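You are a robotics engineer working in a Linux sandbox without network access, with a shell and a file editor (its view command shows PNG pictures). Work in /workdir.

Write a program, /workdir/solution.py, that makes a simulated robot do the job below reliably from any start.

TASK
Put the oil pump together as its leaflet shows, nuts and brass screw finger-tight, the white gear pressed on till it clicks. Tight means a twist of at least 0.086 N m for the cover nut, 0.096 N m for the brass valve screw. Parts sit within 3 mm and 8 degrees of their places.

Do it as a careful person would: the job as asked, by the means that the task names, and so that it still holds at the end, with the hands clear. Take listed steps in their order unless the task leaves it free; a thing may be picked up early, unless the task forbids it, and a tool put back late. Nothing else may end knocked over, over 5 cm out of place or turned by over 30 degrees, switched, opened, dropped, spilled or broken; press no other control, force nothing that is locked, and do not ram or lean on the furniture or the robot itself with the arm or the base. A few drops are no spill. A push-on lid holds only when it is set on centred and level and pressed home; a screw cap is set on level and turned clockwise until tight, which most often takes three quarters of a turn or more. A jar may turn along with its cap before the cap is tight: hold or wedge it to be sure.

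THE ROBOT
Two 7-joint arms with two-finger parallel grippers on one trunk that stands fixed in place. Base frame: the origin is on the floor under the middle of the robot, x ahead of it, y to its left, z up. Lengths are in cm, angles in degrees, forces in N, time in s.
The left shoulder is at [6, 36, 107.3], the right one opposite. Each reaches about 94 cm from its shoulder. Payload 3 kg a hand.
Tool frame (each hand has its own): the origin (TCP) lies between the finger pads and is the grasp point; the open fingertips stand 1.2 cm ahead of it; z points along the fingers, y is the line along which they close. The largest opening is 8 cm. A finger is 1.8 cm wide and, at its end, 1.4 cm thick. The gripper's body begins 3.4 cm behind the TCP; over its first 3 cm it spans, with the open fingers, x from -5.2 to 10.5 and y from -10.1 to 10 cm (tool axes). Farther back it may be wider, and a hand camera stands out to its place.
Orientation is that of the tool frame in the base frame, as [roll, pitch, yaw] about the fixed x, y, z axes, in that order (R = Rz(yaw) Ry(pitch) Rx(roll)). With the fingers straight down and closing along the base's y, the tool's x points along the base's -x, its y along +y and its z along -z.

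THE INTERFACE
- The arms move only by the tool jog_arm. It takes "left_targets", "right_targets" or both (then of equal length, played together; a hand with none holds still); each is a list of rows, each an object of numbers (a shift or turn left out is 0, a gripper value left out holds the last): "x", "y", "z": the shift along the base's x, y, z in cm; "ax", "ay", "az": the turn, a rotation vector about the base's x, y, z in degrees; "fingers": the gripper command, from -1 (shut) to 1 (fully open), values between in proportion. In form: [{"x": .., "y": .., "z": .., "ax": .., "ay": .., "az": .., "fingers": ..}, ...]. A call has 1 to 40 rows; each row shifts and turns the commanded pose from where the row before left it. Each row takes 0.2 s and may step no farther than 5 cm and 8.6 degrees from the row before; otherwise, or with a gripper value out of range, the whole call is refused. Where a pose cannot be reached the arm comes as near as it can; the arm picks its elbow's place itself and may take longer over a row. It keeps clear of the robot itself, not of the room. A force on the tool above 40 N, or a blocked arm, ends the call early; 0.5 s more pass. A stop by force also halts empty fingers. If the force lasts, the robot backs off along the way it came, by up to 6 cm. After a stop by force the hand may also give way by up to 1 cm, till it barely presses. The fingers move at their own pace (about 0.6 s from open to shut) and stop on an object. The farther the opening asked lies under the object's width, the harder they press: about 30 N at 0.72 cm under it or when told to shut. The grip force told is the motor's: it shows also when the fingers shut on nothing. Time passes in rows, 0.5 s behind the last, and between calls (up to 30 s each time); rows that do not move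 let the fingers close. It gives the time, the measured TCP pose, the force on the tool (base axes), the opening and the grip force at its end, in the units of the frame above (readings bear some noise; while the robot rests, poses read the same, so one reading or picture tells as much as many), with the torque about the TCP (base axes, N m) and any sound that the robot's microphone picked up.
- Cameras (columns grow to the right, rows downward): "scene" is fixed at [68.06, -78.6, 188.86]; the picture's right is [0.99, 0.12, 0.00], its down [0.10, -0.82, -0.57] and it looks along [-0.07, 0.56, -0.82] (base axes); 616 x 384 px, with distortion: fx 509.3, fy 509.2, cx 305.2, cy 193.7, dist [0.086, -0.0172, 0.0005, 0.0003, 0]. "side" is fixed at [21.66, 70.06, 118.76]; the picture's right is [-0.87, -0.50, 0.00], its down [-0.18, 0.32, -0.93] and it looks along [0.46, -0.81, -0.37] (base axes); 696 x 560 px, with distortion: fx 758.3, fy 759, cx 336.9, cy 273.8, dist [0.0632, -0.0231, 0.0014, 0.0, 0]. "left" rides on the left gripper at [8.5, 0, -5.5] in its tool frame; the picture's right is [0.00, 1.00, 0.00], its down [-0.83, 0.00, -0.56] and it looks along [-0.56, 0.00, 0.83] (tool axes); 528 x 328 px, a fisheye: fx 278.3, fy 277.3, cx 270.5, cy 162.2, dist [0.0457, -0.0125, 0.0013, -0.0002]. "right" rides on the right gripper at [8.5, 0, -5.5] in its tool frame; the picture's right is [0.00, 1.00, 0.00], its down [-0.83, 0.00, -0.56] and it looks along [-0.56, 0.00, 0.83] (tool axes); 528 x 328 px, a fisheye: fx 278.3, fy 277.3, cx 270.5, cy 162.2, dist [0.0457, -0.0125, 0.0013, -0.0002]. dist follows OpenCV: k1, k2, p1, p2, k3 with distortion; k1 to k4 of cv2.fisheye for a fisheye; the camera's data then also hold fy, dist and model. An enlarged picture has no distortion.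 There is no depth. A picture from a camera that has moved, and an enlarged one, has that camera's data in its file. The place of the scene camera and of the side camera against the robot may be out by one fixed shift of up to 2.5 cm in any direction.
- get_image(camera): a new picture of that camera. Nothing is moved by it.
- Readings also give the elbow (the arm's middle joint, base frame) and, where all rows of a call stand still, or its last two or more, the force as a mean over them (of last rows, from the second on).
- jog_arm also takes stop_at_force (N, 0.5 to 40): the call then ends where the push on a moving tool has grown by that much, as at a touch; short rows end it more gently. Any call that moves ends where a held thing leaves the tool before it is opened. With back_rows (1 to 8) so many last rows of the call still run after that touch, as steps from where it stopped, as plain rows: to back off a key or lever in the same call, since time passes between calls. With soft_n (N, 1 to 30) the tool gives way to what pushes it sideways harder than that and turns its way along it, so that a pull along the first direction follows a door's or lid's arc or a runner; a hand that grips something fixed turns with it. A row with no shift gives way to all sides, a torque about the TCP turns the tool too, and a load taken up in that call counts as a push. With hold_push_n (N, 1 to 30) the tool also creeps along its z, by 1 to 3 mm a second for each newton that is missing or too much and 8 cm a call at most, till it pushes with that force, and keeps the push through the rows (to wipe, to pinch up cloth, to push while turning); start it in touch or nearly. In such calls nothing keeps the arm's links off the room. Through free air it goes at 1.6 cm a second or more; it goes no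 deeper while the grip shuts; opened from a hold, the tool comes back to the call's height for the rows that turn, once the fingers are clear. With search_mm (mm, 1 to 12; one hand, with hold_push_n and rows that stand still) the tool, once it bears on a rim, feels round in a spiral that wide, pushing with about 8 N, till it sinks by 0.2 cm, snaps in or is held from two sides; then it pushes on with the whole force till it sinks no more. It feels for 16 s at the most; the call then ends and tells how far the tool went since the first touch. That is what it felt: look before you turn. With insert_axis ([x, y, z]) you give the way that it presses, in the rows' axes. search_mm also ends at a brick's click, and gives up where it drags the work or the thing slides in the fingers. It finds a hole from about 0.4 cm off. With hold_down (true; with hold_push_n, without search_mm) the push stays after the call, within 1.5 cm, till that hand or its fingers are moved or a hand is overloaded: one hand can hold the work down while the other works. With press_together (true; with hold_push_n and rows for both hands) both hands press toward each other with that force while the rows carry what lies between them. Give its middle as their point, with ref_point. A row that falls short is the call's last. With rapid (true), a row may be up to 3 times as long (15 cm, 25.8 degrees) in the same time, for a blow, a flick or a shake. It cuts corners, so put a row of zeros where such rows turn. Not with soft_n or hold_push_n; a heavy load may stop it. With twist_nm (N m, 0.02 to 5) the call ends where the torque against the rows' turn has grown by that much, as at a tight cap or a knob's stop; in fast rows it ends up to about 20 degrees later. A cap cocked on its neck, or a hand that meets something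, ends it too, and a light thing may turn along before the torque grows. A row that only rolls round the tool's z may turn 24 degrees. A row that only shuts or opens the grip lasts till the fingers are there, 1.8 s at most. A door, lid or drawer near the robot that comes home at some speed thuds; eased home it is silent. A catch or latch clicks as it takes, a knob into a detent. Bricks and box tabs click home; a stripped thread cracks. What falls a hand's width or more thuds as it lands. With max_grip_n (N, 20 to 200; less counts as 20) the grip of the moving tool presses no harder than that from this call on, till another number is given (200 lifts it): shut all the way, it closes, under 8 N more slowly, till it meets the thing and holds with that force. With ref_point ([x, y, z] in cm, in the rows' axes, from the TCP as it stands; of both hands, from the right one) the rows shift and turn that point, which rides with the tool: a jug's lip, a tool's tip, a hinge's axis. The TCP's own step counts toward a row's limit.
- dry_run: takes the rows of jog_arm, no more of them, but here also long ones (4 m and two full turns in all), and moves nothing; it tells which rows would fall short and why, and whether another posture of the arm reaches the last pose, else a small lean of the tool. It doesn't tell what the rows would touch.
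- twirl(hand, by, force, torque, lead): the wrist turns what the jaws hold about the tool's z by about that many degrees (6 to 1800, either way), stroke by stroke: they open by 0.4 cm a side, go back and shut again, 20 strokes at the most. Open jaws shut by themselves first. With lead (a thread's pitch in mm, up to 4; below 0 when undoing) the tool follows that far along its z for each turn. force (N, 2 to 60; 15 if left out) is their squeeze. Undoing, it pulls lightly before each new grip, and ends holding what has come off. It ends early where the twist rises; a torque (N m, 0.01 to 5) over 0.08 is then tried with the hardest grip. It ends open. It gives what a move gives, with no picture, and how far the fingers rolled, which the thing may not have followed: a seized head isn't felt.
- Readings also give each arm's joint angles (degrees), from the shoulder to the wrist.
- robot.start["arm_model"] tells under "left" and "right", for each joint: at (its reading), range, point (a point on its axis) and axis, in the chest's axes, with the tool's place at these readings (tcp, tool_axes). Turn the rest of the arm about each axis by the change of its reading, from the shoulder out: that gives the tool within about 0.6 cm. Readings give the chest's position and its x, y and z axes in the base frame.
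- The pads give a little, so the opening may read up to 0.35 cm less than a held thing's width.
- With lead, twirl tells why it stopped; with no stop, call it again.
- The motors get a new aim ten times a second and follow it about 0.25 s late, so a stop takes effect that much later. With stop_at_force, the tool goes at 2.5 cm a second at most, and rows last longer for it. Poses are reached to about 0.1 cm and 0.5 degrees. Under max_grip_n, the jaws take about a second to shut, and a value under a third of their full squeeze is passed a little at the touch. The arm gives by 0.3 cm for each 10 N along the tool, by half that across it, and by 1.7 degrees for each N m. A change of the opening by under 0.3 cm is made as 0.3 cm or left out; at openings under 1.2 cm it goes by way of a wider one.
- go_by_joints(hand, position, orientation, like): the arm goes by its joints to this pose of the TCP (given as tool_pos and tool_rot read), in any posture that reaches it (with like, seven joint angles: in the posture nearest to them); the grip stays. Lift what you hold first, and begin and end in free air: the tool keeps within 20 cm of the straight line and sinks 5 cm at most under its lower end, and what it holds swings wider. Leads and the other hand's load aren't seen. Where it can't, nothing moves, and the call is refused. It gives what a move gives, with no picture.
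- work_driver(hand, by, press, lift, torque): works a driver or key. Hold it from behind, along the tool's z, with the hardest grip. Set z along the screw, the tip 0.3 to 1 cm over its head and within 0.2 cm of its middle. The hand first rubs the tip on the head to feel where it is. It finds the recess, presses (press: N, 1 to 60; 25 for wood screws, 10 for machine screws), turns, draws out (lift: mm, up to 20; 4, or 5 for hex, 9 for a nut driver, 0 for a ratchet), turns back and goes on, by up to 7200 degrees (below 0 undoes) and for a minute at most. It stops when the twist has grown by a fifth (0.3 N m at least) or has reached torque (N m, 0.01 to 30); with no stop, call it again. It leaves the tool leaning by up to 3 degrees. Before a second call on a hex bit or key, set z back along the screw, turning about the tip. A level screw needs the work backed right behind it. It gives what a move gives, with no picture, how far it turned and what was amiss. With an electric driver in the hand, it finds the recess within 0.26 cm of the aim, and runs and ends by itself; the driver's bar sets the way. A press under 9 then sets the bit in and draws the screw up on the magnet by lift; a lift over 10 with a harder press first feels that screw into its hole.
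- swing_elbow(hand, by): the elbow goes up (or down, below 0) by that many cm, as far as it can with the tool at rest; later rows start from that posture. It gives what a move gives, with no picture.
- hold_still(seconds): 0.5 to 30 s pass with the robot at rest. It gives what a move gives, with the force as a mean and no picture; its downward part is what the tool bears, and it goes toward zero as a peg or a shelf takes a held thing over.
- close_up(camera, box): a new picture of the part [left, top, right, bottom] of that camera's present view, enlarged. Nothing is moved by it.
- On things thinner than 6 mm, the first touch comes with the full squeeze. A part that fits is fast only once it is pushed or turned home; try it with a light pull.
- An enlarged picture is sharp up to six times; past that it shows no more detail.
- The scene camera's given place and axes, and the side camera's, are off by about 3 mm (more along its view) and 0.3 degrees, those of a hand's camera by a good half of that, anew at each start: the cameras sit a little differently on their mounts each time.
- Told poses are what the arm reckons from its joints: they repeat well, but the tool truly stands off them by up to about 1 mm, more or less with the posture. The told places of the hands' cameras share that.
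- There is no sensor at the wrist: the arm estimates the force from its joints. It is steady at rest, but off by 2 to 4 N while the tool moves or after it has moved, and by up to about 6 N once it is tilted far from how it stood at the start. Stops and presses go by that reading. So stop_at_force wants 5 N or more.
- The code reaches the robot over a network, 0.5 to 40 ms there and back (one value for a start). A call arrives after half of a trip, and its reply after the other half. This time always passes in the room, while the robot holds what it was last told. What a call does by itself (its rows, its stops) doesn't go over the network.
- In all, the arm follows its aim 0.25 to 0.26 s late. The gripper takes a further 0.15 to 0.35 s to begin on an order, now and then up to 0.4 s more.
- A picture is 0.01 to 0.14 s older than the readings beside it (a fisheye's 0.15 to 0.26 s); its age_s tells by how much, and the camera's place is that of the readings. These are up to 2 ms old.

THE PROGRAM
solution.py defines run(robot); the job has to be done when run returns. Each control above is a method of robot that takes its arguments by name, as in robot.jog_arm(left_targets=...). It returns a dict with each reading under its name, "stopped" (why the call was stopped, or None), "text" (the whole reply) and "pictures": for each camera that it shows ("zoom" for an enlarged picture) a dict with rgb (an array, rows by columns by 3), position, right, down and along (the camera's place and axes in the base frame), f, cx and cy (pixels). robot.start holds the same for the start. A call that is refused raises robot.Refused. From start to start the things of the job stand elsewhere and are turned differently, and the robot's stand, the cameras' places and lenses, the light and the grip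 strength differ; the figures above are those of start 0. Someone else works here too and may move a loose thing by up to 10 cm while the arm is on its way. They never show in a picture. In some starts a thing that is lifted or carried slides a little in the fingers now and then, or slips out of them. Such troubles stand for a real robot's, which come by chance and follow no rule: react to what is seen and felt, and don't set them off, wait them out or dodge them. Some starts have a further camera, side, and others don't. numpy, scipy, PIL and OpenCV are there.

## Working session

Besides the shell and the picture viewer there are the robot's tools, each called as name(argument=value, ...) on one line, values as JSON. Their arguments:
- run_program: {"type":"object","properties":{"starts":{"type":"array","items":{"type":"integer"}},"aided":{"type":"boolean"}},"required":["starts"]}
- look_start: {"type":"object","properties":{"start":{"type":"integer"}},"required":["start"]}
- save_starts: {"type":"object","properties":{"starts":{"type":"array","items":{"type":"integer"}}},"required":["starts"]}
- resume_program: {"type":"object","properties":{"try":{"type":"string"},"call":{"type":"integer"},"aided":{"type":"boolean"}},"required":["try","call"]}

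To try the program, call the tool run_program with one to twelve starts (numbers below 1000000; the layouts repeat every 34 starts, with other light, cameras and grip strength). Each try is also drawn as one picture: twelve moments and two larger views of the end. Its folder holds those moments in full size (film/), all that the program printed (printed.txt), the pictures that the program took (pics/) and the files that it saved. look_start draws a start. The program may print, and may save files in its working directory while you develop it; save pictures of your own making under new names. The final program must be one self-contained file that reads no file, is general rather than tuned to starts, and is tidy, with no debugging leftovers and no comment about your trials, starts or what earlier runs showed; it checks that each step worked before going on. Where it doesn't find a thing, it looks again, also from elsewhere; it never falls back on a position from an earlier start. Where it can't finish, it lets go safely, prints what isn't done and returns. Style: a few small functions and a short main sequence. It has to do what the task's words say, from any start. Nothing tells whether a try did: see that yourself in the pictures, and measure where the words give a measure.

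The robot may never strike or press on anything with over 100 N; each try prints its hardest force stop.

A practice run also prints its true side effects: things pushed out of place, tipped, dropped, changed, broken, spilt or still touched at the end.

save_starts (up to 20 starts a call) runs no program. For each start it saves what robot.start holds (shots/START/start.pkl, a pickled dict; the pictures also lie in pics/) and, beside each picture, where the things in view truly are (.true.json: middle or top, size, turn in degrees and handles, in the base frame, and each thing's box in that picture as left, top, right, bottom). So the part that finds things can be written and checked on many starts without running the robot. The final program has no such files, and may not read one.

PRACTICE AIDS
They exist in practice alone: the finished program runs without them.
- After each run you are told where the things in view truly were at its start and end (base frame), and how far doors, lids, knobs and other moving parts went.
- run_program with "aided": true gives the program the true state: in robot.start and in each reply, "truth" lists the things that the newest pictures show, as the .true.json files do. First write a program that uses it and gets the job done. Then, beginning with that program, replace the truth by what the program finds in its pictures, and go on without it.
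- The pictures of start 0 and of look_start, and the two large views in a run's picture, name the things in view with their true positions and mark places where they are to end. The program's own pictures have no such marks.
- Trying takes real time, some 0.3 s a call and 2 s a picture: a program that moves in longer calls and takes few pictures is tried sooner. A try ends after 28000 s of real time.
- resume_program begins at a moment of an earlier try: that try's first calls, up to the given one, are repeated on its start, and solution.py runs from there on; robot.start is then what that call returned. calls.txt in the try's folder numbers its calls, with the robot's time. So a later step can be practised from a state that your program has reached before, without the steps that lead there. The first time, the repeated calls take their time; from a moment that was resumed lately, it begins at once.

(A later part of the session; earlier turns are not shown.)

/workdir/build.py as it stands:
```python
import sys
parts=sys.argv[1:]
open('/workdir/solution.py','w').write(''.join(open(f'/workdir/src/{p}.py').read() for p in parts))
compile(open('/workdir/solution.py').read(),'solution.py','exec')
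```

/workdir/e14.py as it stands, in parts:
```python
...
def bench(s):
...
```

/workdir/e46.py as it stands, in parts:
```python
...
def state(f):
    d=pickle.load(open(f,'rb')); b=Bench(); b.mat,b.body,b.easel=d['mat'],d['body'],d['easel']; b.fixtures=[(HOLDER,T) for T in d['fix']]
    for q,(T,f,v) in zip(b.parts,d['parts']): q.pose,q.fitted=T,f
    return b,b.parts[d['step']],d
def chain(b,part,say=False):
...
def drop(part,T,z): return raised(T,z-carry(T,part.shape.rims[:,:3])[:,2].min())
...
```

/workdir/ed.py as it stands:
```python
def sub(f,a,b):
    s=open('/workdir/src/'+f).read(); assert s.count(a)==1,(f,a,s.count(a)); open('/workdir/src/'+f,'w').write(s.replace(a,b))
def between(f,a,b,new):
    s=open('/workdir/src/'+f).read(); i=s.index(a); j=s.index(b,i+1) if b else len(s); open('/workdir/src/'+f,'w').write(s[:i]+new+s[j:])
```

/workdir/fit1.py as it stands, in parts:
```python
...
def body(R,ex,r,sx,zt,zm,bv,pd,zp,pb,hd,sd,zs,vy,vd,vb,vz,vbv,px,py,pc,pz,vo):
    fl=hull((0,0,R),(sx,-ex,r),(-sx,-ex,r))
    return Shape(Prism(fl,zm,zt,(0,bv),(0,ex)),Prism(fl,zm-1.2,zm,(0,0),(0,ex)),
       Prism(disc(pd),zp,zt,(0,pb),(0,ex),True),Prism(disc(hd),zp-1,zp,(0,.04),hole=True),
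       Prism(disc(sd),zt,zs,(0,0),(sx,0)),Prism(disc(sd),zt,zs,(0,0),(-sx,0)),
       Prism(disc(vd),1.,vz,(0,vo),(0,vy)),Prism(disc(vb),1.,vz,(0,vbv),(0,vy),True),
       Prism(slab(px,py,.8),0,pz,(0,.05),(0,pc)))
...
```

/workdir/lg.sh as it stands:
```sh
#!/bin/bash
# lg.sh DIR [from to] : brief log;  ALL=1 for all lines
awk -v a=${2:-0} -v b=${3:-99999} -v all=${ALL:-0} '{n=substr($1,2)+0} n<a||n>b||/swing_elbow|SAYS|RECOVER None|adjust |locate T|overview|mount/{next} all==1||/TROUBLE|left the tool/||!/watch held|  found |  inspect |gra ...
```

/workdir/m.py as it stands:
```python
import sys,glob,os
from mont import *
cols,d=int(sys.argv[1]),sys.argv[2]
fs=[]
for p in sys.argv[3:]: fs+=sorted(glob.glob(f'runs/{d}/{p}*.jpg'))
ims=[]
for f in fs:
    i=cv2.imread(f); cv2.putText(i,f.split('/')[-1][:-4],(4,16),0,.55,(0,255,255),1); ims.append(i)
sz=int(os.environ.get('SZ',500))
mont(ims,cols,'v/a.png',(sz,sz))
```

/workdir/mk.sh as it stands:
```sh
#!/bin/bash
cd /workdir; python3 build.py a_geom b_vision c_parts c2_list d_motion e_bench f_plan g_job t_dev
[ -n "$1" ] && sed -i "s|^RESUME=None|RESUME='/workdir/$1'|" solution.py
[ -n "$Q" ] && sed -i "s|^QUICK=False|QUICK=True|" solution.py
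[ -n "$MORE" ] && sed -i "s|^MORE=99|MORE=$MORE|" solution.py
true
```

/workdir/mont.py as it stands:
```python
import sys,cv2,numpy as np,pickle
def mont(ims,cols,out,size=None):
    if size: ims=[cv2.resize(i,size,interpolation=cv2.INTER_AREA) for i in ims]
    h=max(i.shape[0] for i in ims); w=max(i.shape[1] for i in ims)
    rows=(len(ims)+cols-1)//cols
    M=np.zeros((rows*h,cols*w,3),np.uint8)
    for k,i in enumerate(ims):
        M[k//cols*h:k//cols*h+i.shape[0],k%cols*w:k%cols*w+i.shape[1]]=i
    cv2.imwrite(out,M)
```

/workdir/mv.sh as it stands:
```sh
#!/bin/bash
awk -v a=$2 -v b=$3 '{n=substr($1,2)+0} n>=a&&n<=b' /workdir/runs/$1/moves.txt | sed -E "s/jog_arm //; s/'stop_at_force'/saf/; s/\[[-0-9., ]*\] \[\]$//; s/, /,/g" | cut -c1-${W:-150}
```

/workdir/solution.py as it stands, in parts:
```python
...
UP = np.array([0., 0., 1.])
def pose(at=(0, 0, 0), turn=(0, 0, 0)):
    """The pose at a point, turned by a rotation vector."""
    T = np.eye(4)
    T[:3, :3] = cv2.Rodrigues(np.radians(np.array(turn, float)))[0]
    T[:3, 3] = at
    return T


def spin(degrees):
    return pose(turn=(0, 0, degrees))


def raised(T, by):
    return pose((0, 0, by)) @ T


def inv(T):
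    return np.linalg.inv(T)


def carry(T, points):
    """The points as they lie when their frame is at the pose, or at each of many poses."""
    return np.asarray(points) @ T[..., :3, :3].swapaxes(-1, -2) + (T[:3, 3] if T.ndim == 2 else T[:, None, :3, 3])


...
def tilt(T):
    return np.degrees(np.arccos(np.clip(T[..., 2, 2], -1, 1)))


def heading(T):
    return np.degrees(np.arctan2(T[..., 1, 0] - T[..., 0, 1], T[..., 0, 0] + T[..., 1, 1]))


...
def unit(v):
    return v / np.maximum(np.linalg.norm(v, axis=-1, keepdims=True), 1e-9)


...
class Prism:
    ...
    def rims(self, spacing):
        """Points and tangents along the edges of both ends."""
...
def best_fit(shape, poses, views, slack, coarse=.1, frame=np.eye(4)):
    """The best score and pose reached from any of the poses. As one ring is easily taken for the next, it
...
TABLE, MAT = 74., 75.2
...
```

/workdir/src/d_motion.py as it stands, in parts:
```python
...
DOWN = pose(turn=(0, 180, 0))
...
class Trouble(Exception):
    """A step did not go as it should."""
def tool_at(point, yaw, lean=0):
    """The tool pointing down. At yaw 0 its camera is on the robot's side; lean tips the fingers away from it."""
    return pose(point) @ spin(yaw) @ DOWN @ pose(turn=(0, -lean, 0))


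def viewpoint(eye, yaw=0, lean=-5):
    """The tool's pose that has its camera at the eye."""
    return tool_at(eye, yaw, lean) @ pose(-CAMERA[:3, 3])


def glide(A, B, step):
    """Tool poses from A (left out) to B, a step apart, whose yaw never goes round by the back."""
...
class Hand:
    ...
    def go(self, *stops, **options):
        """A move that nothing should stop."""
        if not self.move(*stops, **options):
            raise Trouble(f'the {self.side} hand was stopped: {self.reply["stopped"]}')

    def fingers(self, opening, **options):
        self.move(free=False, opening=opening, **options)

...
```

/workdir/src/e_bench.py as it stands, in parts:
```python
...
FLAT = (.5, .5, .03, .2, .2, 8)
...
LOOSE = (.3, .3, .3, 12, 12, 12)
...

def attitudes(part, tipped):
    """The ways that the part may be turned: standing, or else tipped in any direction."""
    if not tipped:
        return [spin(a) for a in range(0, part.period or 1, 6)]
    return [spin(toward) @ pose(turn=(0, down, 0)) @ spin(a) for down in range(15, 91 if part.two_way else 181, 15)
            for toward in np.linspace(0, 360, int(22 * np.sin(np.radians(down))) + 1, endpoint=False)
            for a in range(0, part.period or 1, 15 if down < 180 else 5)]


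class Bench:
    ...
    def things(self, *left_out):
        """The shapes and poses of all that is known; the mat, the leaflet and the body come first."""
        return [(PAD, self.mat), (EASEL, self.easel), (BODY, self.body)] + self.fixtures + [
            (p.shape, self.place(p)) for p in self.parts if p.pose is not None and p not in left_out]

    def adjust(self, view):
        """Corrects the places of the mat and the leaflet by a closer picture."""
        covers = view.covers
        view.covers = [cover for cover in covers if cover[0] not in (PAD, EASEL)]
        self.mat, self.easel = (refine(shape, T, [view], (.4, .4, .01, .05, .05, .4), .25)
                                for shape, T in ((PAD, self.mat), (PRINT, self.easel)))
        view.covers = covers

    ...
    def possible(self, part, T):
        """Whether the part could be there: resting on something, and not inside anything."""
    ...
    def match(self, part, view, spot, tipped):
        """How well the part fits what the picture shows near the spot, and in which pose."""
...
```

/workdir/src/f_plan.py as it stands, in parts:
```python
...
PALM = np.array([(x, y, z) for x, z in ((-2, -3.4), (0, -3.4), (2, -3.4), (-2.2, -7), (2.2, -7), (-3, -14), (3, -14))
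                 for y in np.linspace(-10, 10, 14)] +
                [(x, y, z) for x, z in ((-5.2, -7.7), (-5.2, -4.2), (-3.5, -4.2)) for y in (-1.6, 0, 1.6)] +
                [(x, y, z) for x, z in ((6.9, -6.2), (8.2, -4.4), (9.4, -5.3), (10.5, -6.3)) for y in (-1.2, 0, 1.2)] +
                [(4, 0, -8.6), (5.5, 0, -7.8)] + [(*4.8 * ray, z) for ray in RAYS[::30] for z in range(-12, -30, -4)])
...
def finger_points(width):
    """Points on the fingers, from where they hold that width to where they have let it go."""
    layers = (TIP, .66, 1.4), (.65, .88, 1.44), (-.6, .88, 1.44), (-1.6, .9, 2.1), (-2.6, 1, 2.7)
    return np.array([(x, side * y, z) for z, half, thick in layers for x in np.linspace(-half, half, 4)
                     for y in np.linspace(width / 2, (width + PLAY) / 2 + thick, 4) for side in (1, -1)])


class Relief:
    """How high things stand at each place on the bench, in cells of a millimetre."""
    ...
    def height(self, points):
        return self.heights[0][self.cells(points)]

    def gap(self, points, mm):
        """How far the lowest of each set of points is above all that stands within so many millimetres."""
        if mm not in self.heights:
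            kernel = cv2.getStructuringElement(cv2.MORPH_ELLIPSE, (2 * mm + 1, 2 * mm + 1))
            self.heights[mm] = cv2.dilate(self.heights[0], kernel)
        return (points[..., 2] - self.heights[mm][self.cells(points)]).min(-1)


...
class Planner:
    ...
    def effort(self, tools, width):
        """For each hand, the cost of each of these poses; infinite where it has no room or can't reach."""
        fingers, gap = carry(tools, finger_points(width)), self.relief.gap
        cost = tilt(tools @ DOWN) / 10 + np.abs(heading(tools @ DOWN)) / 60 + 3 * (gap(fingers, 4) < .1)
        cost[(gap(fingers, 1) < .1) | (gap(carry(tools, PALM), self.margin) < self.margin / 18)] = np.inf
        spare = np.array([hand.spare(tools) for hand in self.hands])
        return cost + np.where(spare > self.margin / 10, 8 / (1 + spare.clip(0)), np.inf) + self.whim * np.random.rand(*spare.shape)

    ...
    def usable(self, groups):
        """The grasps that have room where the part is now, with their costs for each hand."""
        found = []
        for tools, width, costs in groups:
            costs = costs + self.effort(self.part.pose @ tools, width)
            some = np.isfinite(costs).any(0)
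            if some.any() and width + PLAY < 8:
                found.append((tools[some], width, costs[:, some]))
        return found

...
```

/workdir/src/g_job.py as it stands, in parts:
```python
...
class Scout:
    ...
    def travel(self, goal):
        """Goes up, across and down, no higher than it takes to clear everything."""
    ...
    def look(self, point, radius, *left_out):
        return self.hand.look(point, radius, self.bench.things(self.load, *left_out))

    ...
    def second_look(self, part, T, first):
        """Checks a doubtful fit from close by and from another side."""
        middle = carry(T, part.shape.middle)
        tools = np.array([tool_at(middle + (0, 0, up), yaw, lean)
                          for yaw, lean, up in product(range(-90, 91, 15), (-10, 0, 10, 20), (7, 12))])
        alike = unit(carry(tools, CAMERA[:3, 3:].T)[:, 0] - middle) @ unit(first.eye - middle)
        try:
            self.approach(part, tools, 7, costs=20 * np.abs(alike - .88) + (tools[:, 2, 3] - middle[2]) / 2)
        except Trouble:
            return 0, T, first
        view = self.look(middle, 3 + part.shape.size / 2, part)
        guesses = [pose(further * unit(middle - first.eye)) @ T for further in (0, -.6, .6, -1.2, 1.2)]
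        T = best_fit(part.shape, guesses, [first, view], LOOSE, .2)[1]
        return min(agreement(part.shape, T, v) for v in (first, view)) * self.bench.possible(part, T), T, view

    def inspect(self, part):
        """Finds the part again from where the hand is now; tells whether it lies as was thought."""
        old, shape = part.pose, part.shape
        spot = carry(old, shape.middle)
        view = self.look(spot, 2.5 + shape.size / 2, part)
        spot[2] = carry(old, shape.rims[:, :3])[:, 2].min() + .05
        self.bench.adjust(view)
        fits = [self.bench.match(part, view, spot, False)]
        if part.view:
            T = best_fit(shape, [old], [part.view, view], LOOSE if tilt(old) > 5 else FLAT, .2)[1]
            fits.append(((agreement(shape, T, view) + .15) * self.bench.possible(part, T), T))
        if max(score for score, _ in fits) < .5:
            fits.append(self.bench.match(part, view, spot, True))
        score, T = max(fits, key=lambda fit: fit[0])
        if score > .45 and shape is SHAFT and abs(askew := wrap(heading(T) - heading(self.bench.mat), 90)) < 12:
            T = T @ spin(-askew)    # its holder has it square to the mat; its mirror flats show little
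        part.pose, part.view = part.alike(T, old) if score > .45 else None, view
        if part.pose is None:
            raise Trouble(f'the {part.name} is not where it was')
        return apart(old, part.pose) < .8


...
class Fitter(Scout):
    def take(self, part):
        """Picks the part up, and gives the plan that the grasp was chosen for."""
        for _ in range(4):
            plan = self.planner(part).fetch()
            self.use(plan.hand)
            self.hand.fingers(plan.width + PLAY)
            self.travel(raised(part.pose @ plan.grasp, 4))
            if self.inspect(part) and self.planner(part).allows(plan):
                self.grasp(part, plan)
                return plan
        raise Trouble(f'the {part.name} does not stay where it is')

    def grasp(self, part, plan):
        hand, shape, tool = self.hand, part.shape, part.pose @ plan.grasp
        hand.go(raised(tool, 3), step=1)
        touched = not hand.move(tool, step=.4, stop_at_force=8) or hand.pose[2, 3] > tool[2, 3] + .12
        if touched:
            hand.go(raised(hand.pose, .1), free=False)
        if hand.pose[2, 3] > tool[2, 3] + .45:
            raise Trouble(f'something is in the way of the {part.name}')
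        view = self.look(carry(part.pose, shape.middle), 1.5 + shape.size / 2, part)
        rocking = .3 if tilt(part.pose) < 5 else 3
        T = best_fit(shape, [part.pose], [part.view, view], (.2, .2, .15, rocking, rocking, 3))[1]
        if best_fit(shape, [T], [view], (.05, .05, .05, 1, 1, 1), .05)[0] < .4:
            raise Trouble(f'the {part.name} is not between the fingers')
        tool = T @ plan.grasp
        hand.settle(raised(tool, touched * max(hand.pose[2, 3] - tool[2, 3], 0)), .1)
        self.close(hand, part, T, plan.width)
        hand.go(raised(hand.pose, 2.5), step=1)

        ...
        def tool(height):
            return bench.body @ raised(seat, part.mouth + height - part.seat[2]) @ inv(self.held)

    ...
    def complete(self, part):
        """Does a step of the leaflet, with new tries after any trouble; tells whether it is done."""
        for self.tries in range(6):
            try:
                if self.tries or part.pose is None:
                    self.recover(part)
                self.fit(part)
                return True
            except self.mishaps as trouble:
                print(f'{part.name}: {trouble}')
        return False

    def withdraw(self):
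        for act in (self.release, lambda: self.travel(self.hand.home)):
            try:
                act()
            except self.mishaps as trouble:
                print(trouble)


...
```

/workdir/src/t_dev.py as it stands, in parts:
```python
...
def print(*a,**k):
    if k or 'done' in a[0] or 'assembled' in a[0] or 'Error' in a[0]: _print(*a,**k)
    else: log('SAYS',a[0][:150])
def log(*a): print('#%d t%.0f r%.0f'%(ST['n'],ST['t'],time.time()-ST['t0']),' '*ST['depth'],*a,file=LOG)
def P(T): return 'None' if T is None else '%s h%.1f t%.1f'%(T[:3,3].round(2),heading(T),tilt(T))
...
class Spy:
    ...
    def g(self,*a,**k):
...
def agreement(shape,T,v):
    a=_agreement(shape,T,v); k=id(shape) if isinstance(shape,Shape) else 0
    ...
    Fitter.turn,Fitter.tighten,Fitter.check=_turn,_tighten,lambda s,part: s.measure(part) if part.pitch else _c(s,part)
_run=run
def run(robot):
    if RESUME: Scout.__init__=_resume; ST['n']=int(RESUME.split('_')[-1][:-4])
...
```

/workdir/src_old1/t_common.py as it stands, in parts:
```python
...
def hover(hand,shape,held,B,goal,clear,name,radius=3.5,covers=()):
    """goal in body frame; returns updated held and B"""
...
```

```bash
cd /workdir && SZ=420 python3 m.py 4 035_start115 1049_*trouble 0960_*second 1031_*second 1112_*second 1173_*second 1265_*second 0972_*trouble 0969 0970 0971; ls runs/035_start115 | grep "^09[67].*jpg"; ALL=1 ./lg.sh 035_start115 880 972; W=170 ./mv.sh 035_start115 964 972
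```

```text
0960_10_found.jpg
0960_9_second.jpg
0963_11_inspect.jpg
0966_12_inspect.jpg
0972_13_trouble.jpg
0976_14_wide.jpg
#882 t1401 ==== step 9 valve screw tries 0
#882 t1401 plan 58.1 left STAGE t106 w2.2 [83.42 -0.29 77.39] y-26 l33 > [75.43 8.33 77.51] y-90 l5 margin 7
#886 t1408 inspect valve screw [83.71 0.28 75.99] h-55.7 t89.8 [ 0.079 -0.04 -0.124] True 0.38
#886 t1408 TROUBLE in fetch there is no way to take the valve screw
#896 t1435 survey
#960 t1497 second valve screw [83.57 0.39 76.28] h-102.7 t93.1 > [83.66 0.31 76.11] h-107.0 t89.8 0.37
#960 t1497 found valve screw [83.66 0.31 76.11] h-107.0 t89.8 0.56
#960 t1497 ==== step 9 valve screw tries 1
#960 t1497 plan 59.7 left STAGE t106 w2.2 [83.43 -0.29 77.36] y-26 l33 > [75.42 8.1 77.35] y-90 l15 margin 7
#963 t1504 inspect valve screw [83.67 0.31 76.08] h-112.0 t89.8 [ 0.01 -0.005 -0.027] True 0.52
#963 t1504 plan 59.9 left STAGE t106 w2.2 [83.46 -0.3 77.35] y-26 l33 > [75.66 8.07 77.33] y-90 l15 margin 7
#966 t1510 inspect valve screw [83.68 0.3 76.08] h-111.4 t89.8 [ 0.008 -0.008 -0.001] True 0.48
#972 t1519 ! jog_arm [83.49, -0.27, 79.82] [-0.5, -1.7, 0.0] ['stopped in row 5 (left hand): the held thing left the tool']
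#972 t1519 TROUBLE in grasp the left hand was stopped: stopped in row 5 (left hand): the held thing left the tool
#972 t1519 RECOVER valve screw 1.16
#964 t1508.7 l 1 {} [83.49,-0.27,81.36] [-162.9,29.1,158.0] F [-1.6,-2.3,0.0] T [0.25,-0.17,0.13] w 2.89 
#965 t1509.8 l 3 {} [83.49,-0.27,81.36] [-162.5,28.7,158.7] F [-1.5,-1.9,-0.3] T [0.18,-0.21,0.08] w 2.89 
#967 t1512.1 l 4 {} [83.42,-0.36,80.35] [-162.9,29.1,158.5] F [-2.0,-0.3,1.1] T [0.15,-0.3,0.18] w 2.89 
#968 t1514.6 l 10 {saf: 8} [83.41,-0.3,77.41] [-162.8,29.7,158.6] F [-0.5,-1.3,1.2] T [0.21,-0.09,0.11] w 2.89 
#970 t1516.2 l 4 {} [83.52,-0.3,77.33] [-163.3,28.7,158.3] F [-0.9,-1.0,1.1] T [0.35,-0.18,0.15] w 2.89 
#971 t1517.5 l 1 {'max_grip_n': 22} [83.52,-0.29,77.32] [-163.4,28.7,158.3] F [-0.5,-1.2,0.8] T [0.37,-0.17,0.16] w 1.84 
#972 t1518.8 l 5 {} [83.49,-0.27,79.82] [-163.4,28.7,158.3] F [-0.5,-1.7,0.0] T [0.28,-0.25,-0.02] w 1.16 [17.6,70.6,11.2,56.5,16.8,26.7,-20.5] ['stopped in row 5 (left h
```

View /workdir/v/a.png

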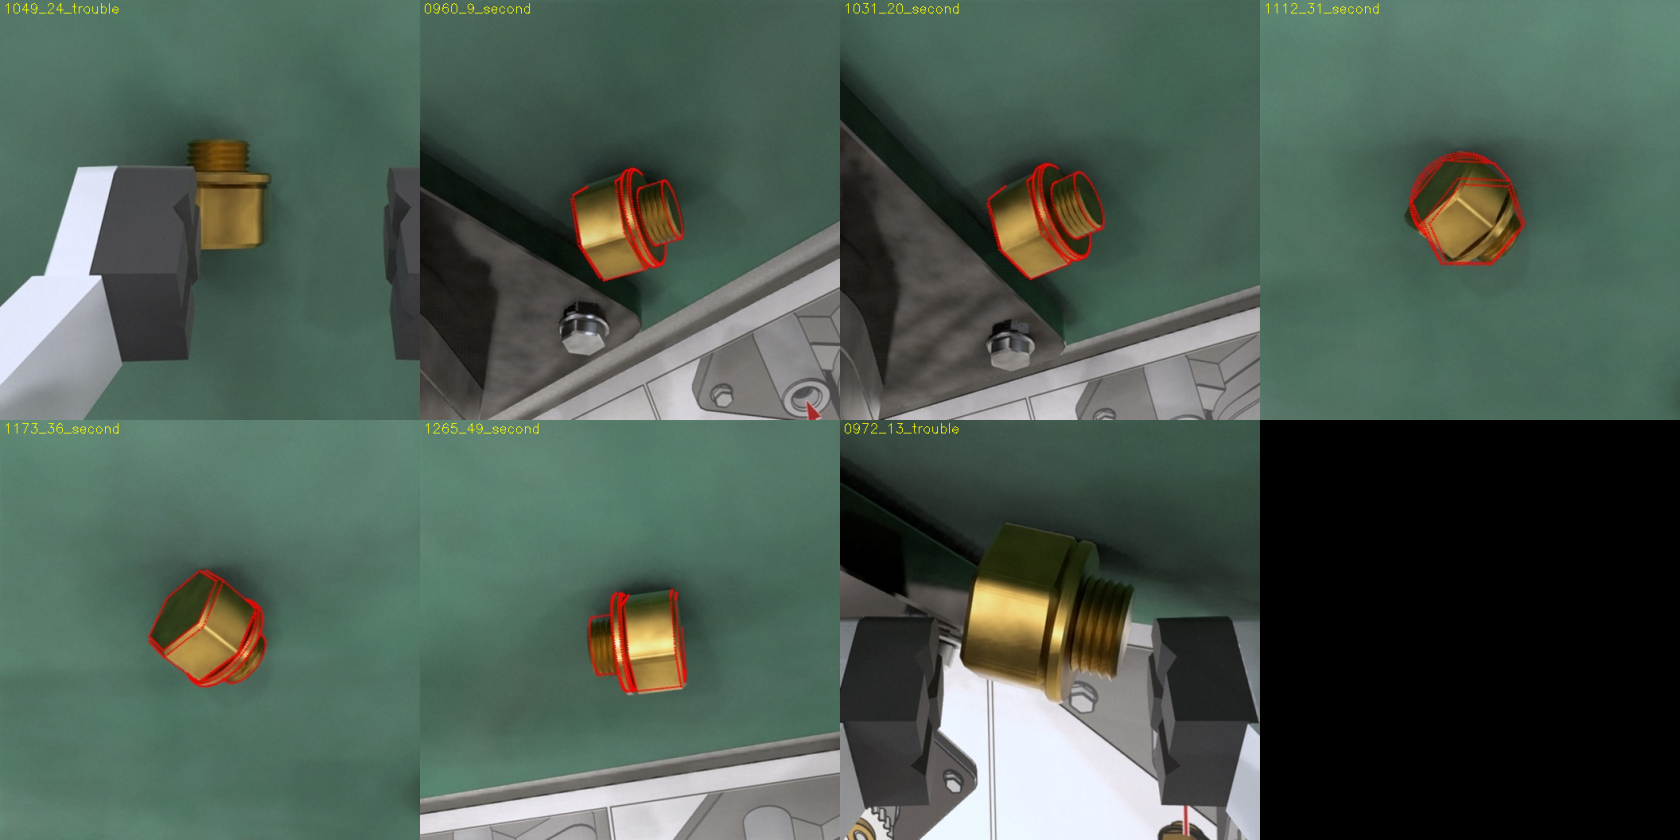

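```bash
cd /workdir && python3 - <<'E'
from ed import *
sub('d_motion.py',"def viewpoint(",'''def hover(tool, by):
    """The tool raised so that what was between its fingers stays in line with their gap."""
    return pose(by * unit(UP - tool[:3, 1] * tool[2, 1])) @ tool


def viewpoint(''')
sub('g_job.py',"self.travel(raised(part.pose @ plan.grasp, 4))","self.travel(hover(part.pose @ plan.grasp, 4))")
sub('g_job.py',"hand.go(raised(tool, 3), step=1)","hand.go(hover(tool, 3), step=1)")
sub('f_plan.py',"""            costs = costs + self.effort(self.part.pose @ tools, width)
            some""","""            placed = self.part.pose @ tools
            costs = costs + self.effort(placed, width) + 60 * placed[:, 2, 1] ** 2
            some""")
sub('g_job.py',"""        guesses = [pose(further * unit(middle - first.eye)) @ T for further in (0, -.6, .6, -1.2, 1.2)]
        T = best_fit(part.shape, guesses, [first, view], LOOSE, .2)[1]
        return min(agreement(part.shape, T, v) for v in (first, view)) * self.bench.possible(part, T), T, view
""","""        guesses = [pose(further * unit(middle - first.eye)) @ T for further in (0, -.6, .6, -1.2, 1.2)]
        score, anew = self.bench.match(part, view, underside(part.shape, T), True)
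        T = best_fit(part.shape, guesses + [anew] * (score > 0), [first, view], LOOSE, .2)[1]
        return min(agreement(part.shape, T, v) for v in (first, view)) * self.bench.possible(part, T), T, view
""")
between('g_job.py',"        spot = carry(old, shape.middle)\n","        score, T = max(fits","""        view, spot = self.look(carry(old, shape.middle), 2.5 + shape.size / 2, part), underside(shape, old)
        self.bench.adjust(view)
        fits = [self.bench.match(part, view, spot, False)]
        T = best_fit(shape, [old], [v for v in (part.view, view) if v], LOOSE if tilt(old) > 5 else FLAT, .2)[1]
        fits.append(((agreement(shape, T, view) + .15 * bool(part.view)) * self.bench.possible(part, T), T))
        if max(score for score, _ in fits) < .5:
            fits.append(self.bench.match(part, view, spot, True))
""")
sub('e_bench.py',"def attitudes(",'''def underside(shape, T):
    """The point under the shape's middle, just above what it rests on."""
    return np.r_[carry(T, shape.middle)[:2], carry(T, shape.rims[:, :3])[:, 2].min() + .05]


def attitudes(''')
sub('g_job.py',"for self.tries in range(6):","for self.tries in range(10):")
s=open('/workdir/src/t_dev.py').read()
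s=s.replace("_run=run\n","""CHAOS=0
if CHAOS:
    _pi,_cp=Fitter.put_in,Fitter.complete; RNG={}
    def _put_in(s,part,seat):
        if getattr(part,'dropped',0): return _pi(s,part,seat)
        part.dropped=1; hand=s.hand; g=RNG.setdefault(0,np.random.default_rng(int(abs(s.bench.mat[0,3]*s.bench.easel[1,3])*1e4)+CHAOS))
        goal=s.bench.body@raised(seat,part.mouth+3.5-part.seat[2])@inv(s.held); path=[hand.pose]+glide(hand.pose,goal,1)
        T=path[int(g.uniform(0,.85)*len(path))].copy(); T[2,3]=g.uniform(80,87)
        if g.random()<.6: T=tool_at(T[:3,3],heading(T@DOWN),g.uniform(-40,40))@pose(turn=(g.uniform(-15,15),0,0))
        while Relief(s.bench.things(part)).gap(carry(T,np.r_[PALM,finger_points(3),carry(s.held,part.shape.rims[:,:3])]),12)<1: T=raised(T,1)
        s.travel(T); log('DROP',part.name,P(hand.pose@s.held),'from pump',carry(inv(s.bench.body),hand.pose[:3,3]).round(1)); hand.fingers(hand.width+1.5); hand.fingers(0)
        raise Trouble('dropped')
    def _complete(s,part):
        ok=_cp(s,part); log('RESULT',part.name,ok,s.tries)
        if not ok: s.withdraw(); s.bench.parts.remove(part)
        return True
    Fitter.put_in,Fitter.complete=_put_in,_complete
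_run=run
""")
open('/workdir/src/t_dev.py','w').write(s)
s=open('/workdir/mk.sh').read().replace('true','[ -n "$CHAOS" ] && sed -i "s|^CHAOS=0|CHAOS=$CHAOS|" solution.py\ntrue')
open('/workdir/mk.sh','w').write(s)
E
cat >> e46.py <<'E'
E
cat > e47.py <<'E'
exec(open("e46.py").read().split("if __name__")[0])
rng=np.random.default_rng(int(sys.argv[1])); res=collections.defaultdict(list)
fs=[f for f in glob.glob('runs/03[123]_*/state_*.pkl')]
t0=time.time()
while time.time()-t0<float(sys.argv[2]):
    b,part,d=state(fs[rng.integers(len(fs))])
    if part.fitted or part.pose is None: continue
    u=rng.uniform(0,.9); xy=part.pose[:2,3]*(1-u)+b.body[:2,3]*u+rng.normal(0,3,2)
    kinds={'outer rotor':[0],'inner rotor':[0],'shaft':[92],'cover':[180],'cover nut':[102,180],'drive gear':[180],'relief plunger':[90],'relief spring':[90],'valve screw':[90,180]}[part.name]
    k=kinds[rng.integers(len(kinds))]
    R=spin(rng.uniform(0,360))@pose(turn=(0,k,0))@spin(0 if k in(90,102) else rng.uniform(0,360))
    T=pose((*xy,0))@R@pose(-part.shape.middle); rel=Relief(b.things(part)); h=rel.height(carry(T,part.shape.rims[:,:3]))
    if np.ptp(h)>.1 or h.max()>MAT+1.5: continue
    part.pose=drop(part,T,h.max()); at=carry(inv(b.body),part.pose[:3,3]); ax=part.pose[:2,2]
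    c=chain(b,part); res[part.name,k].append(c[-1]=='direct')
    if c[-1]!='direct' or len(c)>3: print(part.name,k,'at',at.round(1),'axis',ax.round(1),'body',b.body[:2,3].round(0),c,flush=True)
for k,v in sorted(res.items()): print(k,sum(v),len(v))
E
python3 e47.py 1 400 > o1 & python3 e47.py 2 400 > o2; wait; cat o1 o2
```

```text
valve screw 180 at [4.6 3.4 3.1] axis [ 0. -0.] body [81. -9.] ['FAIL']
cover nut 102 at [ 5.1 -1.9  2.1] axis [-1. -0.] body [71. -9.] ['FAIL']
cover nut 102 at [ 3.6 -3.1  2.1] axis [-0.9  0.4] body [81. -9.] ['FAIL']
cover nut 180 at [ 2.4 -3.   2.3] axis [-0.  0.] body [81.  6.] ['FAIL']
relief plunger 90 at [2.  8.4 0.6] axis [-0.7 -0.7] body [81. -9.] ['FAIL']
('cover', 180) 9 9
('cover nut', 102) 16 18
('cover nut', 180) 26 27
('drive gear', 180) 19 19
('inner rotor', 0) 17 17
('outer rotor', 0) 18 18
('relief plunger', 90) 19 20
('relief spring', 90) 14 14
('shaft', 92) 11 11
('valve screw', 90) 6 6
('valve screw', 180) 9 10
relief plunger 90 at [4.8 1.6 1.8] axis [-0.3  1. ] body [81. -9.] ['FAIL']
cover nut 102 at [ -5.8 -15.6   0.7] axis [0.3 0.9] body [80.  4.] ['t90', 't95', 't35', 'direct']
shaft 92 at [-1.4 10.4  0.6] axis [ 0.9 -0.5] body [80.  6.] ['FAIL']
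cover 180 at [  3.3 -13.5   1.7] axis [ 0. -0.] body [71. -4.] ['FAIL']
relief plunger 90 at [-0.4  8.7  0.6] axis [ 0.5 -0.9] body [ 81. -14.] ['FAIL']
relief spring 90 at [-1.8 -3.7  1.8] axis [-0.9  0.5] body [81. -9.] ['FAIL']
outer rotor 0 at [ 2.8  8.7 -0. ] axis [0. 0.] body [71. -4.] ['FAIL']
('cover', 180) 7 8
('cover nut', 102) 22 22
('cover nut', 180) 21 21
('drive gear', 180) 13 13
('inner rotor', 0) 16 16
('outer rotor', 0) 9 10
('relief plunger', 90) 17 19
('relief spring', 90) 20 21
('shaft', 92) 14 15
('valve screw', 90) 5 5
('valve screw', 180) 6 6
```

```bash
cd /workdir && Q=1 CHAOS=1 ./mk.sh
```

```text
(no output)
```

run_program(starts=[200,201,203,205,208,210])

```text
start 200: the program ran to its end; ended at 104 s after 82 calls; force stops 0; side effects: none; picture: runs/036_start200/film.png
truly, at the start (base frame, cm): outer rotor middle [74.9, 25.1, 75.9], turned -132.0 degrees; inner rotor middle [82.5, 17.1, 75.9], turned 151.0 degrees; pump shaft middle [82.0, 26.5, 78.3], turned -90.0 degrees; pump cover middle [69.0, -1.9, 76.0], turned 23.0 degrees; relief plunger middle [80.6, 21.7, 76.1], turned -80.0 degrees; blue relief spring middle [78.7, 11.1, 76.1], turned 154.0 degrees; cover nut middle [75.7, -16.2, 75.7], turned -168.0 degrees; cover nut middle [65.7, -14.6, 74.7], turned 87.0 degrees; white drive gear middle [70.3, -24.1, 75.9], turned -165.0 degrees; brass valve screw middle [85.9, 35.7, 74.9], turned 62.0 degrees; oil pump body middle [80.7, 0.0, 78.2], turned -90.0 degrees; bucket tappet middle [59.5, -57.5, 75.1], turned -90.0 degrees; bucket tappet middle [53.7, -57.5, 75.1], turned -90.0 degrees; red exhaust camshaft middle [66.8, -61.5, 77.4], turned -90.0 degrees; blue inlet camshaft middle [75.2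, -61.5, 77.4], turned -90.0 degrees
truly, at the end (base frame, cm): outer rotor middle [74.9, 25.1, 75.9], turned -132.0 degrees; inner rotor middle [82.5, 17.1, 75.9], turned 151.0 degrees; pump shaft middle [82.0, 26.5, 78.3], turned -90.0 degrees; pump cover middle [69.0, -1.9, 76.0], turned 23.0 degrees; relief plunger middle [80.6, 21.7, 76.1], turned -80.0 degrees; blue relief spring middle [78.7, 11.1, 76.1], turned 154.0 degrees; cover nut middle [75.7, -16.2, 75.7], turned -168.0 degrees; cover nut middle [65.7, -14.6, 74.7], turned 87.0 degrees; white drive gear middle [70.3, -24.1, 75.9], turned -165.0 degrees; brass valve screw middle [85.9, 35.7, 74.9], turned 62.0 degrees; oil pump body middle [80.7, 0.0, 78.2], turned -90.0 degrees; bucket tappet middle [53.7, -57.5, 75.1], turned -90.0 degrees; oil pump leaflet middle [98.1, 0.0, 87.3], turned -90.0 degrees; bucket tappet middle [59.5, -57.5, 75.1], turned -90.0 degrees; red exhaust camshaft middle [66.8, -61.5, 77.4], turned -90.0 degrees
olution.py", line 1538, in g
    try: r=f(self,*a,**k)
           ~^^^^^^^^^^^^^
  File "solution.py", line 1091, in survey
    self.identify(loose, pictures)
    ~~~~~~~~~~~~~^^^^^^^^^^^^^^^^^
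  File "solution.py", line 1104, in identify
    score, T, view = self.second_look(part, T, view)
                     ~~~~~~~~~~~~~~~~^^^^^^^^^^^^^^^
  File "solution.py", line 1538, in g
    try: r=f(self,*a,**k)
           ~^^^^^^^^^^^^^
  File "solution.py", line 1125, in second_look
    T = best_fit(part.shape, guesses + [anew] * (score > 0), [first, view], LOOSE, .2)[1]
                                       ~~~~~~~^~~~~~~~~~~~~
TypeError: can't multiply sequence by non-int of type 'numpy.bool'

start 201: the program ran to its end; ended at 81 s after 85 calls; force stops 0; side effects: none; picture: runs/036_start201/film.png
truly, at the start (base frame, cm): outer rotor middle [64.1, 28.4, 74.7], turned 51.0 degrees; inner rotor middle [61.7, -13.3, 75.9], turned -83.0 degrees; pump shaft middle [72.0, 21.5, 78.3], turned -90.0 degrees; pump cover middle [69.7, -24.0, 76.0], turned -2.0 degrees; relief plunger middle [56.7, 4.0, 74.9], turned -57.0 degrees; blue relief spring middle [70.4, 17.4, 76.1], turned -58.0 degrees; cover nut middle [69.8, -33.2, 75.7], turned 154.0 degrees; cover nut middle [55.5, -1.0, 74.7], turned 110.0 degrees; white drive gear middle [61.4, -24.3, 75.9], turned 109.0 degrees; brass valve screw middle [66.0, 8.7, 76.1], turned -139.0 degrees; oil pump body middle [70.7, -5.0, 78.2], turned -90.0 degrees; bucket tappet middle [49.5, -62.5, 75.1], turned -90.0 degrees; bucket tappet middle [43.7, -62.5, 75.1], turned -90.0 degrees; red exhaust camshaft middle [56.8, -66.5, 77.4], turned -90.0 degrees
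truly, at the end (base frame, cm): outer rotor middle [64.1, 28.4, 74.7], turned 51.0 degrees; inner rotor middle [61.7, -13.3, 75.9], turned -83.0 degrees; pump shaft middle [72.0, 21.5, 78.3], turned -90.0 degrees; pump cover middle [69.7, -24.0, 76.0], turned -2.0 degrees; relief plunger middle [56.7, 4.0, 74.9], turned -57.0 degrees; blue relief spring middle [70.4, 17.4, 76.1], turned -58.0 degrees; cover nut middle [69.8, -33.2, 75.7], turned 154.0 degrees; cover nut middle [55.5, -1.0, 74.7], turned 110.0 degrees; white drive gear middle [61.4, -24.3, 75.9], turned 109.0 degrees; brass valve screw middle [66.0, 8.7, 76.1], turned -139.0 degrees; oil pump body middle [70.7, -5.0, 78.2], turned -90.0 degrees; oil pump leaflet middle [88.7, -4.2, 87.3], turned -90.0 degrees; bucket tappet middle [43.7, -62.5, 75.1], turned -90.0 degrees; bucket tappet middle [49.5, -62.5, 75.1], turned -90.0 degrees; red exhaust camshaft middle [56.8, -66.5, 77.4], turned -90.0 degrees; blue inlet camshaft middle [65.2, -66.5, 77.4], turned -90.0 degrees
olution.py", line 1538, in g
    try: r=f(self,*a,**k)
           ~^^^^^^^^^^^^^
  File "solution.py", line 1091, in survey
    self.identify(loose, pictures)
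    ~~~~~~~~~~~~~^^^^^^^^^^^^^^^^^
  File "solution.py", line 1104, in identify
    score, T, view = self.second_look(part, T, view)
                     ~~~~~~~~~~~~~~~~^^^^^^^^^^^^^^^
  File "solution.py", line 1538, in g
    try: r=f(self,*a,**k)
           ~^^^^^^^^^^^^^
  File "solution.py", line 1125, in second_look
    T = best_fit(part.shape, guesses + [anew] * (score > 0), [first, view], LOOSE, .2)[1]
                                       ~~~~~~~^~~~~~~~~~~~~
TypeError: can't multiply sequence by non-int of type 'numpy.bool'

start 203: the program ran to its end; ended at 176 s after 180 calls; force stops 0; side effects: none; picture: runs/036_start203/film.png
truly, at the start (base frame, cm): outer rotor middle [66.6, 15.8, 75.9], turned -98.0 degrees; inner rotor middle [73.0, 9.3, 75.9], turned 37.0 degrees; pump shaft middle [72.0, 21.5, 78.3], turned -90.0 degrees; pump cover middle [58.9, -18.9, 76.0], turned -7.0 degrees; relief plunger middle [65.7, 29.4, 74.9], turned 69.0 degrees; blue relief spring middle [67.3, 10.1, 76.1], turned -131.0 degrees; cover nut middle [70.1, -41.9, 74.5], turned 164.0 degrees; cover nut middle [74.3, -25.9, 75.7], turned 23.0 degrees; white drive gear middle [68.3, -25.4, 75.9], turned 168.0 degrees; brass valve screw middle [74.0, 29.4, 74.9], turned 174.0 degrees; oil pump body middle [70.7, -5.0, 78.2], turned -90.0 degrees
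truly, at the end (base frame, cm): outer rotor middle [69.7, 3.2, 76.7], turned -116.0 degrees; inner rotor middle [73.0, 9.3, 75.9], turned 37.0 degrees; pump shaft middle [72.0, 21.5, 78.3], turned -90.0 degrees; pump cover middle [58.9, -18.9, 76.0], turned -7.0 degrees; relief plunger middle [65.7, 29.4, 74.9], turned 69.0 degrees; blue relief spring middle [67.3, 10.1, 76.1], turned -131.0 degrees; cover nut middle [70.1, -41.9, 74.5], turned 164.0 degrees; cover nut middle [74.3, -25.9, 75.7], turned 23.0 degrees; white drive gear middle [68.3, -25.4, 75.9], turned 168.0 degrees; brass valve screw middle [74.0, 29.4, 74.9], turned 174.0 degrees; oil pump body middle [70.7, -5.0, 78.2], turned -90.0 degrees; oil pump leaflet middle [88.1, -5.0, 87.3], turned -90.0 degrees; bucket tappet middle [43.7, -62.5, 75.1], turned -90.0 degrees; bucket tappet middle [49.5, -62.5, 75.1], turned -90.0 degrees; red exhaust camshaft middle [56.8, -66.5, 77.4], turned -90.0 degrees; blue inlet camshaft middle [65.2, -66.5, 77.4], turned -90.0 degrees
olution.py", line 1538, in g
    try: r=f(self,*a,**k)
           ~^^^^^^^^^^^^^
  File "solution.py", line 1091, in survey
    self.identify(loose, pictures)
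    ~~~~~~~~~~~~~^^^^^^^^^^^^^^^^^
  File "solution.py", line 1104, in identify
    score, T, view = self.second_look(part, T, view)
                     ~~~~~~~~~~~~~~~~^^^^^^^^^^^^^^^
  File "solution.py", line 1538, in g
    try: r=f(self,*a,**k)
           ~^^^^^^^^^^^^^
  File "solution.py", line 1125, in second_look
    T = best_fit(part.shape, guesses + [anew] * (score > 0), [first, view], LOOSE, .2)[1]
                                       ~~~~~~~^~~~~~~~~~~~~
TypeError: can't multiply sequence by non-int of type 'numpy.bool'

start 205: the program ran to its end; ended at 86 s after 82 calls; force stops 0; side effects: none; picture: runs/036_start205/film.png
truly, at the start (base frame, cm): outer rotor middle [65.5, -16.4, 75.9], turned -44.0 degrees; inner rotor middle [69.6, 14.5, 75.9], turned -49.0 degrees; pump shaft middle [77.0, 21.5, 78.3], turned -90.0 degrees; pump cover middle [74.9, -21.1, 76.0], turned -88.0 degrees; relief plunger middle [67.2, -0.8, 76.1], turned -55.0 degrees; blue relief spring middle [77.9, 27.1, 74.9], turned -164.0 degrees; cover nut middle [66.4, -29.2, 75.7], turned 39.0 degrees; cover nut middle [72.5, -30.2, 75.7], turned -128.0 degrees; white drive gear middle [68.7, -38.3, 75.3], turned 45.0 degrees; brass valve screw middle [65.0, -6.0, 76.1], turned 30.0 degrees; oil pump body middle [75.7, -5.0, 78.2], turned -90.0 degrees; bucket tappet middle [54.5, -62.5, 75.1], turned -90.0 degrees; red exhaust camshaft middle [61.8, -66.5, 77.4], turned -90.0 degrees; bucket tappet middle [48.7, -62.5, 75.1], turned -90.0 degrees; blue inlet camshaft middle [70.2, -66.5, 77.4], turned -90.0 degrees
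truly, at the end (base frame, cm): outer rotor middle [65.5, -16.4, 75.9], turned -44.0 degrees; inner rotor middle [69.6, 14.5, 75.9], turned -49.0 degrees; pump shaft middle [77.0, 21.5, 78.3], turned -90.0 degrees; pump cover middle [74.9, -21.1, 76.0], turned -88.0 degrees; relief plunger middle [67.2, -0.8, 76.1], turned -55.0 degrees; blue relief spring middle [77.9, 27.1, 74.9], turned -164.0 degrees; cover nut middle [66.4, -29.2, 75.7], turned 39.0 degrees; cover nut middle [72.5, -30.2, 75.7], turned -128.0 degrees; white drive gear middle [68.7, -38.3, 75.3], turned 45.0 degrees; brass valve screw middle [65.0, -6.0, 76.1], turned 30.0 degrees; blue inlet camshaft middle [70.2, -66.5, 77.4], turned -90.0 degrees; red exhaust camshaft middle [61.8, -66.5, 77.4], turned -90.0 degrees; bucket tappet middle [54.5, -62.5, 75.1], turned -90.0 degrees; camshaft rest middle [66.0, -67.3, 75.5], turned -90.0 degrees; bucket tappet middle [48.7, -62.5, 75.1], turned -90.0 degrees; oil pump body middle [75.7, -5.0, 78.2], turned -90.0 degrees
olution.py", line 1538, in g
    try: r=f(self,*a,**k)
           ~^^^^^^^^^^^^^
  File "solution.py", line 1091, in survey
    self.identify(loose, pictures)
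    ~~~~~~~~~~~~~^^^^^^^^^^^^^^^^^
  File "solution.py", line 1104, in identify
    score, T, view = self.second_look(part, T, view)
                     ~~~~~~~~~~~~~~~~^^^^^^^^^^^^^^^
  File "solution.py", line 1538, in g
    try: r=f(self,*a,**k)
           ~^^^^^^^^^^^^^
  File "solution.py", line 1125, in second_look
    T = best_fit(part.shape, guesses + [anew] * (score > 0), [first, view], LOOSE, .2)[1]
                                       ~~~~~~~^~~~~~~~~~~~~
TypeError: can't multiply sequence by non-int of type 'numpy.bool'

start 208: the program ran to its end; ended at 178 s after 178 calls; force stops 0; side effects: none; picture: runs/036_start208/film.png
truly, at the start (base frame, cm): outer rotor middle [66.4, 5.3, 75.9], turned -62.0 degrees; inner rotor middle [59.2, 12.2, 75.9], turned -126.0 degrees; pump shaft middle [72.0, 16.5, 78.3], turned -90.0 degrees; pump cover middle [69.7, -31.2, 76.0], turned -145.0 degrees; relief plunger middle [67.2, 19.6, 76.1], turned -19.0 degrees; blue relief spring middle [78.2, 15.3, 74.9], turned -25.0 degrees; cover nut middle [67.9, -23.2, 75.7], turned -91.0 degrees; cover nut middle [61.8, -37.8, 75.7], turned 151.0 degrees; white drive gear middle [60.2, -9.4, 75.9], turned 24.0 degrees; brass valve screw middle [72.9, 22.4, 74.9], turned -126.0 degrees; oil pump body middle [70.7, -10.0, 78.2], turned -90.0 degrees; oil pump leaflet middle [88.1, -10.0, 87.3], turned -90.0 degrees
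truly, at the end (base frame, cm): outer rotor middle [73.6, -1.2, 76.6], turned -152.0 degrees; inner rotor middle [59.2, 12.2, 75.9], turned -126.0 degrees; pump shaft middle [72.0, 16.5, 78.3], turned -90.0 degrees; pump cover middle [69.7, -31.2, 76.0], turned -145.0 degrees; relief plunger middle [67.2, 19.6, 76.1], turned -19.0 degrees; blue relief spring middle [78.2, 15.3, 74.9], turned -25.0 degrees; cover nut middle [67.9, -23.2, 75.7], turned -91.0 degrees; cover nut middle [61.8, -37.8, 75.7], turned 151.0 degrees; white drive gear middle [60.2, -9.4, 75.9], turned 24.0 degrees; brass valve screw middle [72.9, 22.4, 74.9], turned -126.0 degrees; oil pump body middle [70.7, -10.0, 78.2], turned -90.0 degrees; oil pump leaflet middle [88.1, -10.0, 87.3], turned -90.0 degrees; bucket tappet middle [43.7, -67.5, 75.1], turned -90.0 degrees; bucket tappet middle [49.5, -67.5, 75.1], turned -90.0 degrees; red exhaust camshaft middle [56.8, -71.5, 77.4], turned -90.0 degrees; blue inlet camshaft middle [65.2, -71.5, 77.4], turned -90.0 degrees
olution.py", line 1538, in g
    try: r=f(self,*a,**k)
           ~^^^^^^^^^^^^^
  File "solution.py", line 1091, in survey
    self.identify(loose, pictures)
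    ~~~~~~~~~~~~~^^^^^^^^^^^^^^^^^
  File "solution.py", line 1104, in identify
    score, T, view = self.second_look(part, T, view)
                     ~~~~~~~~~~~~~~~~^^^^^^^^^^^^^^^
  File "solution.py", line 1538, in g
    try: r=f(self,*a,**k)
           ~^^^^^^^^^^^^^
  File "solution.py", line 1125, in second_look
    T = best_fit(part.shape, guesses + [anew] * (score > 0), [first, view], LOOSE, .2)[1]
                                       ~~~~~~~^~~~~~~~~~~~~
TypeError: can't multiply sequence by non-int of type 'numpy.bool'

start 210: the program ran to its end; ended at 181 s after 177 calls; force stops 0; side effects: none; picture: runs/036_start210/film.png
truly, at the start (base frame, cm): outer rotor middle [68.1, 14.1, 75.9], turned -161.0 degrees; inner rotor middle [59.1, 12.1, 75.9], turned -78.0 degrees; pump shaft middle [72.0, 21.5, 78.3], turned -90.0 degrees; pump cover middle [67.5, -22.8, 76.0], turned -98.0 degrees; relief plunger middle [69.9, 6.5, 76.1], turned 14.0 degrees; blue relief spring middle [65.1, 19.6, 76.1], turned 149.0 degrees; cover nut middle [68.9, -43.9, 74.5], turned 90.0 degrees; cover nut middle [72.7, -32.8, 75.7], turned -25.0 degrees; white drive gear middle [66.6, -31.4, 75.9], turned -169.0 degrees; brass valve screw middle [59.9, -5.7, 76.1], turned -29.0 degrees; oil pump body middle [70.7, -5.0, 78.2], turned -90.0 degrees
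truly, at the end (base frame, cm): outer rotor middle [69.8, 7.3, 75.9], turned -158.0 degrees; inner rotor middle [59.1, 12.1, 75.9], turned -78.0 degrees; pump shaft middle [72.0, 21.5, 78.3], turned -90.0 degrees; pump cover middle [67.5, -22.8, 76.0], turned -98.0 degrees; relief plunger middle [69.9, 6.5, 76.1], turned 14.0 degrees; blue relief spring middle [65.1, 19.6, 76.1], turned 149.0 degrees; cover nut middle [68.9, -43.9, 74.5], turned 90.0 degrees; cover nut middle [72.7, -32.8, 75.7], turned -25.0 degrees; white drive gear middle [66.6, -31.4, 75.9], turned -169.0 degrees; brass valve screw middle [59.9, -5.7, 76.1], turned -29.0 degrees; oil pump body middle [70.7, -5.0, 78.2], turned -90.0 degrees; oil pump leaflet middle [87.9, -7.9, 87.3], turned -89.0 degrees; bucket tappet middle [43.7, -62.5, 75.1], turned -90.0 degrees; bucket tappet middle [49.5, -62.5, 75.1], turned -90.0 degrees; red exhaust camshaft middle [56.8, -66.5, 77.4], turned -90.0 degrees; blue inlet camshaft middle [65.2, -66.5, 77.4], turned -90.0 degrees
olution.py", line 1538, in g
    try: r=f(self,*a,**k)
           ~^^^^^^^^^^^^^
  File "solution.py", line 1091, in survey
    self.identify(loose, pictures)
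    ~~~~~~~~~~~~~^^^^^^^^^^^^^^^^^
  File "solution.py", line 1104, in identify
    score, T, view = self.second_look(part, T, view)
                     ~~~~~~~~~~~~~~~~^^^^^^^^^^^^^^^
  File "solution.py", line 1538, in g
    try: r=f(self,*a,**k)
           ~^^^^^^^^^^^^^
  File "solution.py", line 1125, in second_look
    T = best_fit(part.shape, guesses + [anew] * (score > 0), [first, view], LOOSE, .2)[1]
                                       ~~~~~~~^~~~~~~~~~~~~
TypeError: can't multiply sequence by non-int of type 'numpy.bool'
```

```bash
cd /workdir; for d in runs/036_*; do echo == $d; ./lg.sh $(basename $d) | grep "RESULT\|END\|Error" | awk '{printf "%s ", $0; print ""}' | sed -E 's/#[0-9]+ t[0-9]+ RESULT //' | tr '\n' ';'; echo; done
```

```text
== runs/036_start200
 ok=_cp(s,part); log('RESULT',part.name,ok,s.tries) ;TypeError: can't multiply sequence by non-int of type 'numpy.bool' ;#82 t104 END 317 MB cpu 116 ;
== runs/036_start201
 ok=_cp(s,part); log('RESULT',part.name,ok,s.tries) ;TypeError: can't multiply sequence by non-int of type 'numpy.bool' ;#85 t81 END 332 MB cpu 133 ;
== runs/036_start203
 ok=_cp(s,part); log('RESULT',part.name,ok,s.tries) ;TypeError: can't multiply sequence by non-int of type 'numpy.bool' ;#180 t176 END 390 MB cpu 191 ;
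== runs/036_start205
 ok=_cp(s,part); log('RESULT',part.name,ok,s.tries) ;TypeError: can't multiply sequence by non-int of type 'numpy.bool' ;#82 t86 END 318 MB cpu 59 ;
== runs/036_start208
 ok=_cp(s,part); log('RESULT',part.name,ok,s.tries) ;TypeError: can't multiply sequence by non-int of type 'numpy.bool' ;#178 t178 END 399 MB cpu 170 ;
== runs/036_start210
 ok=_cp(s,part); log('RESULT',part.name,ok,s.tries) ;TypeError: can't multiply sequence by non-int of type 'numpy.bool' ;#177 t181 END 403 MB cpu 133 ;
```

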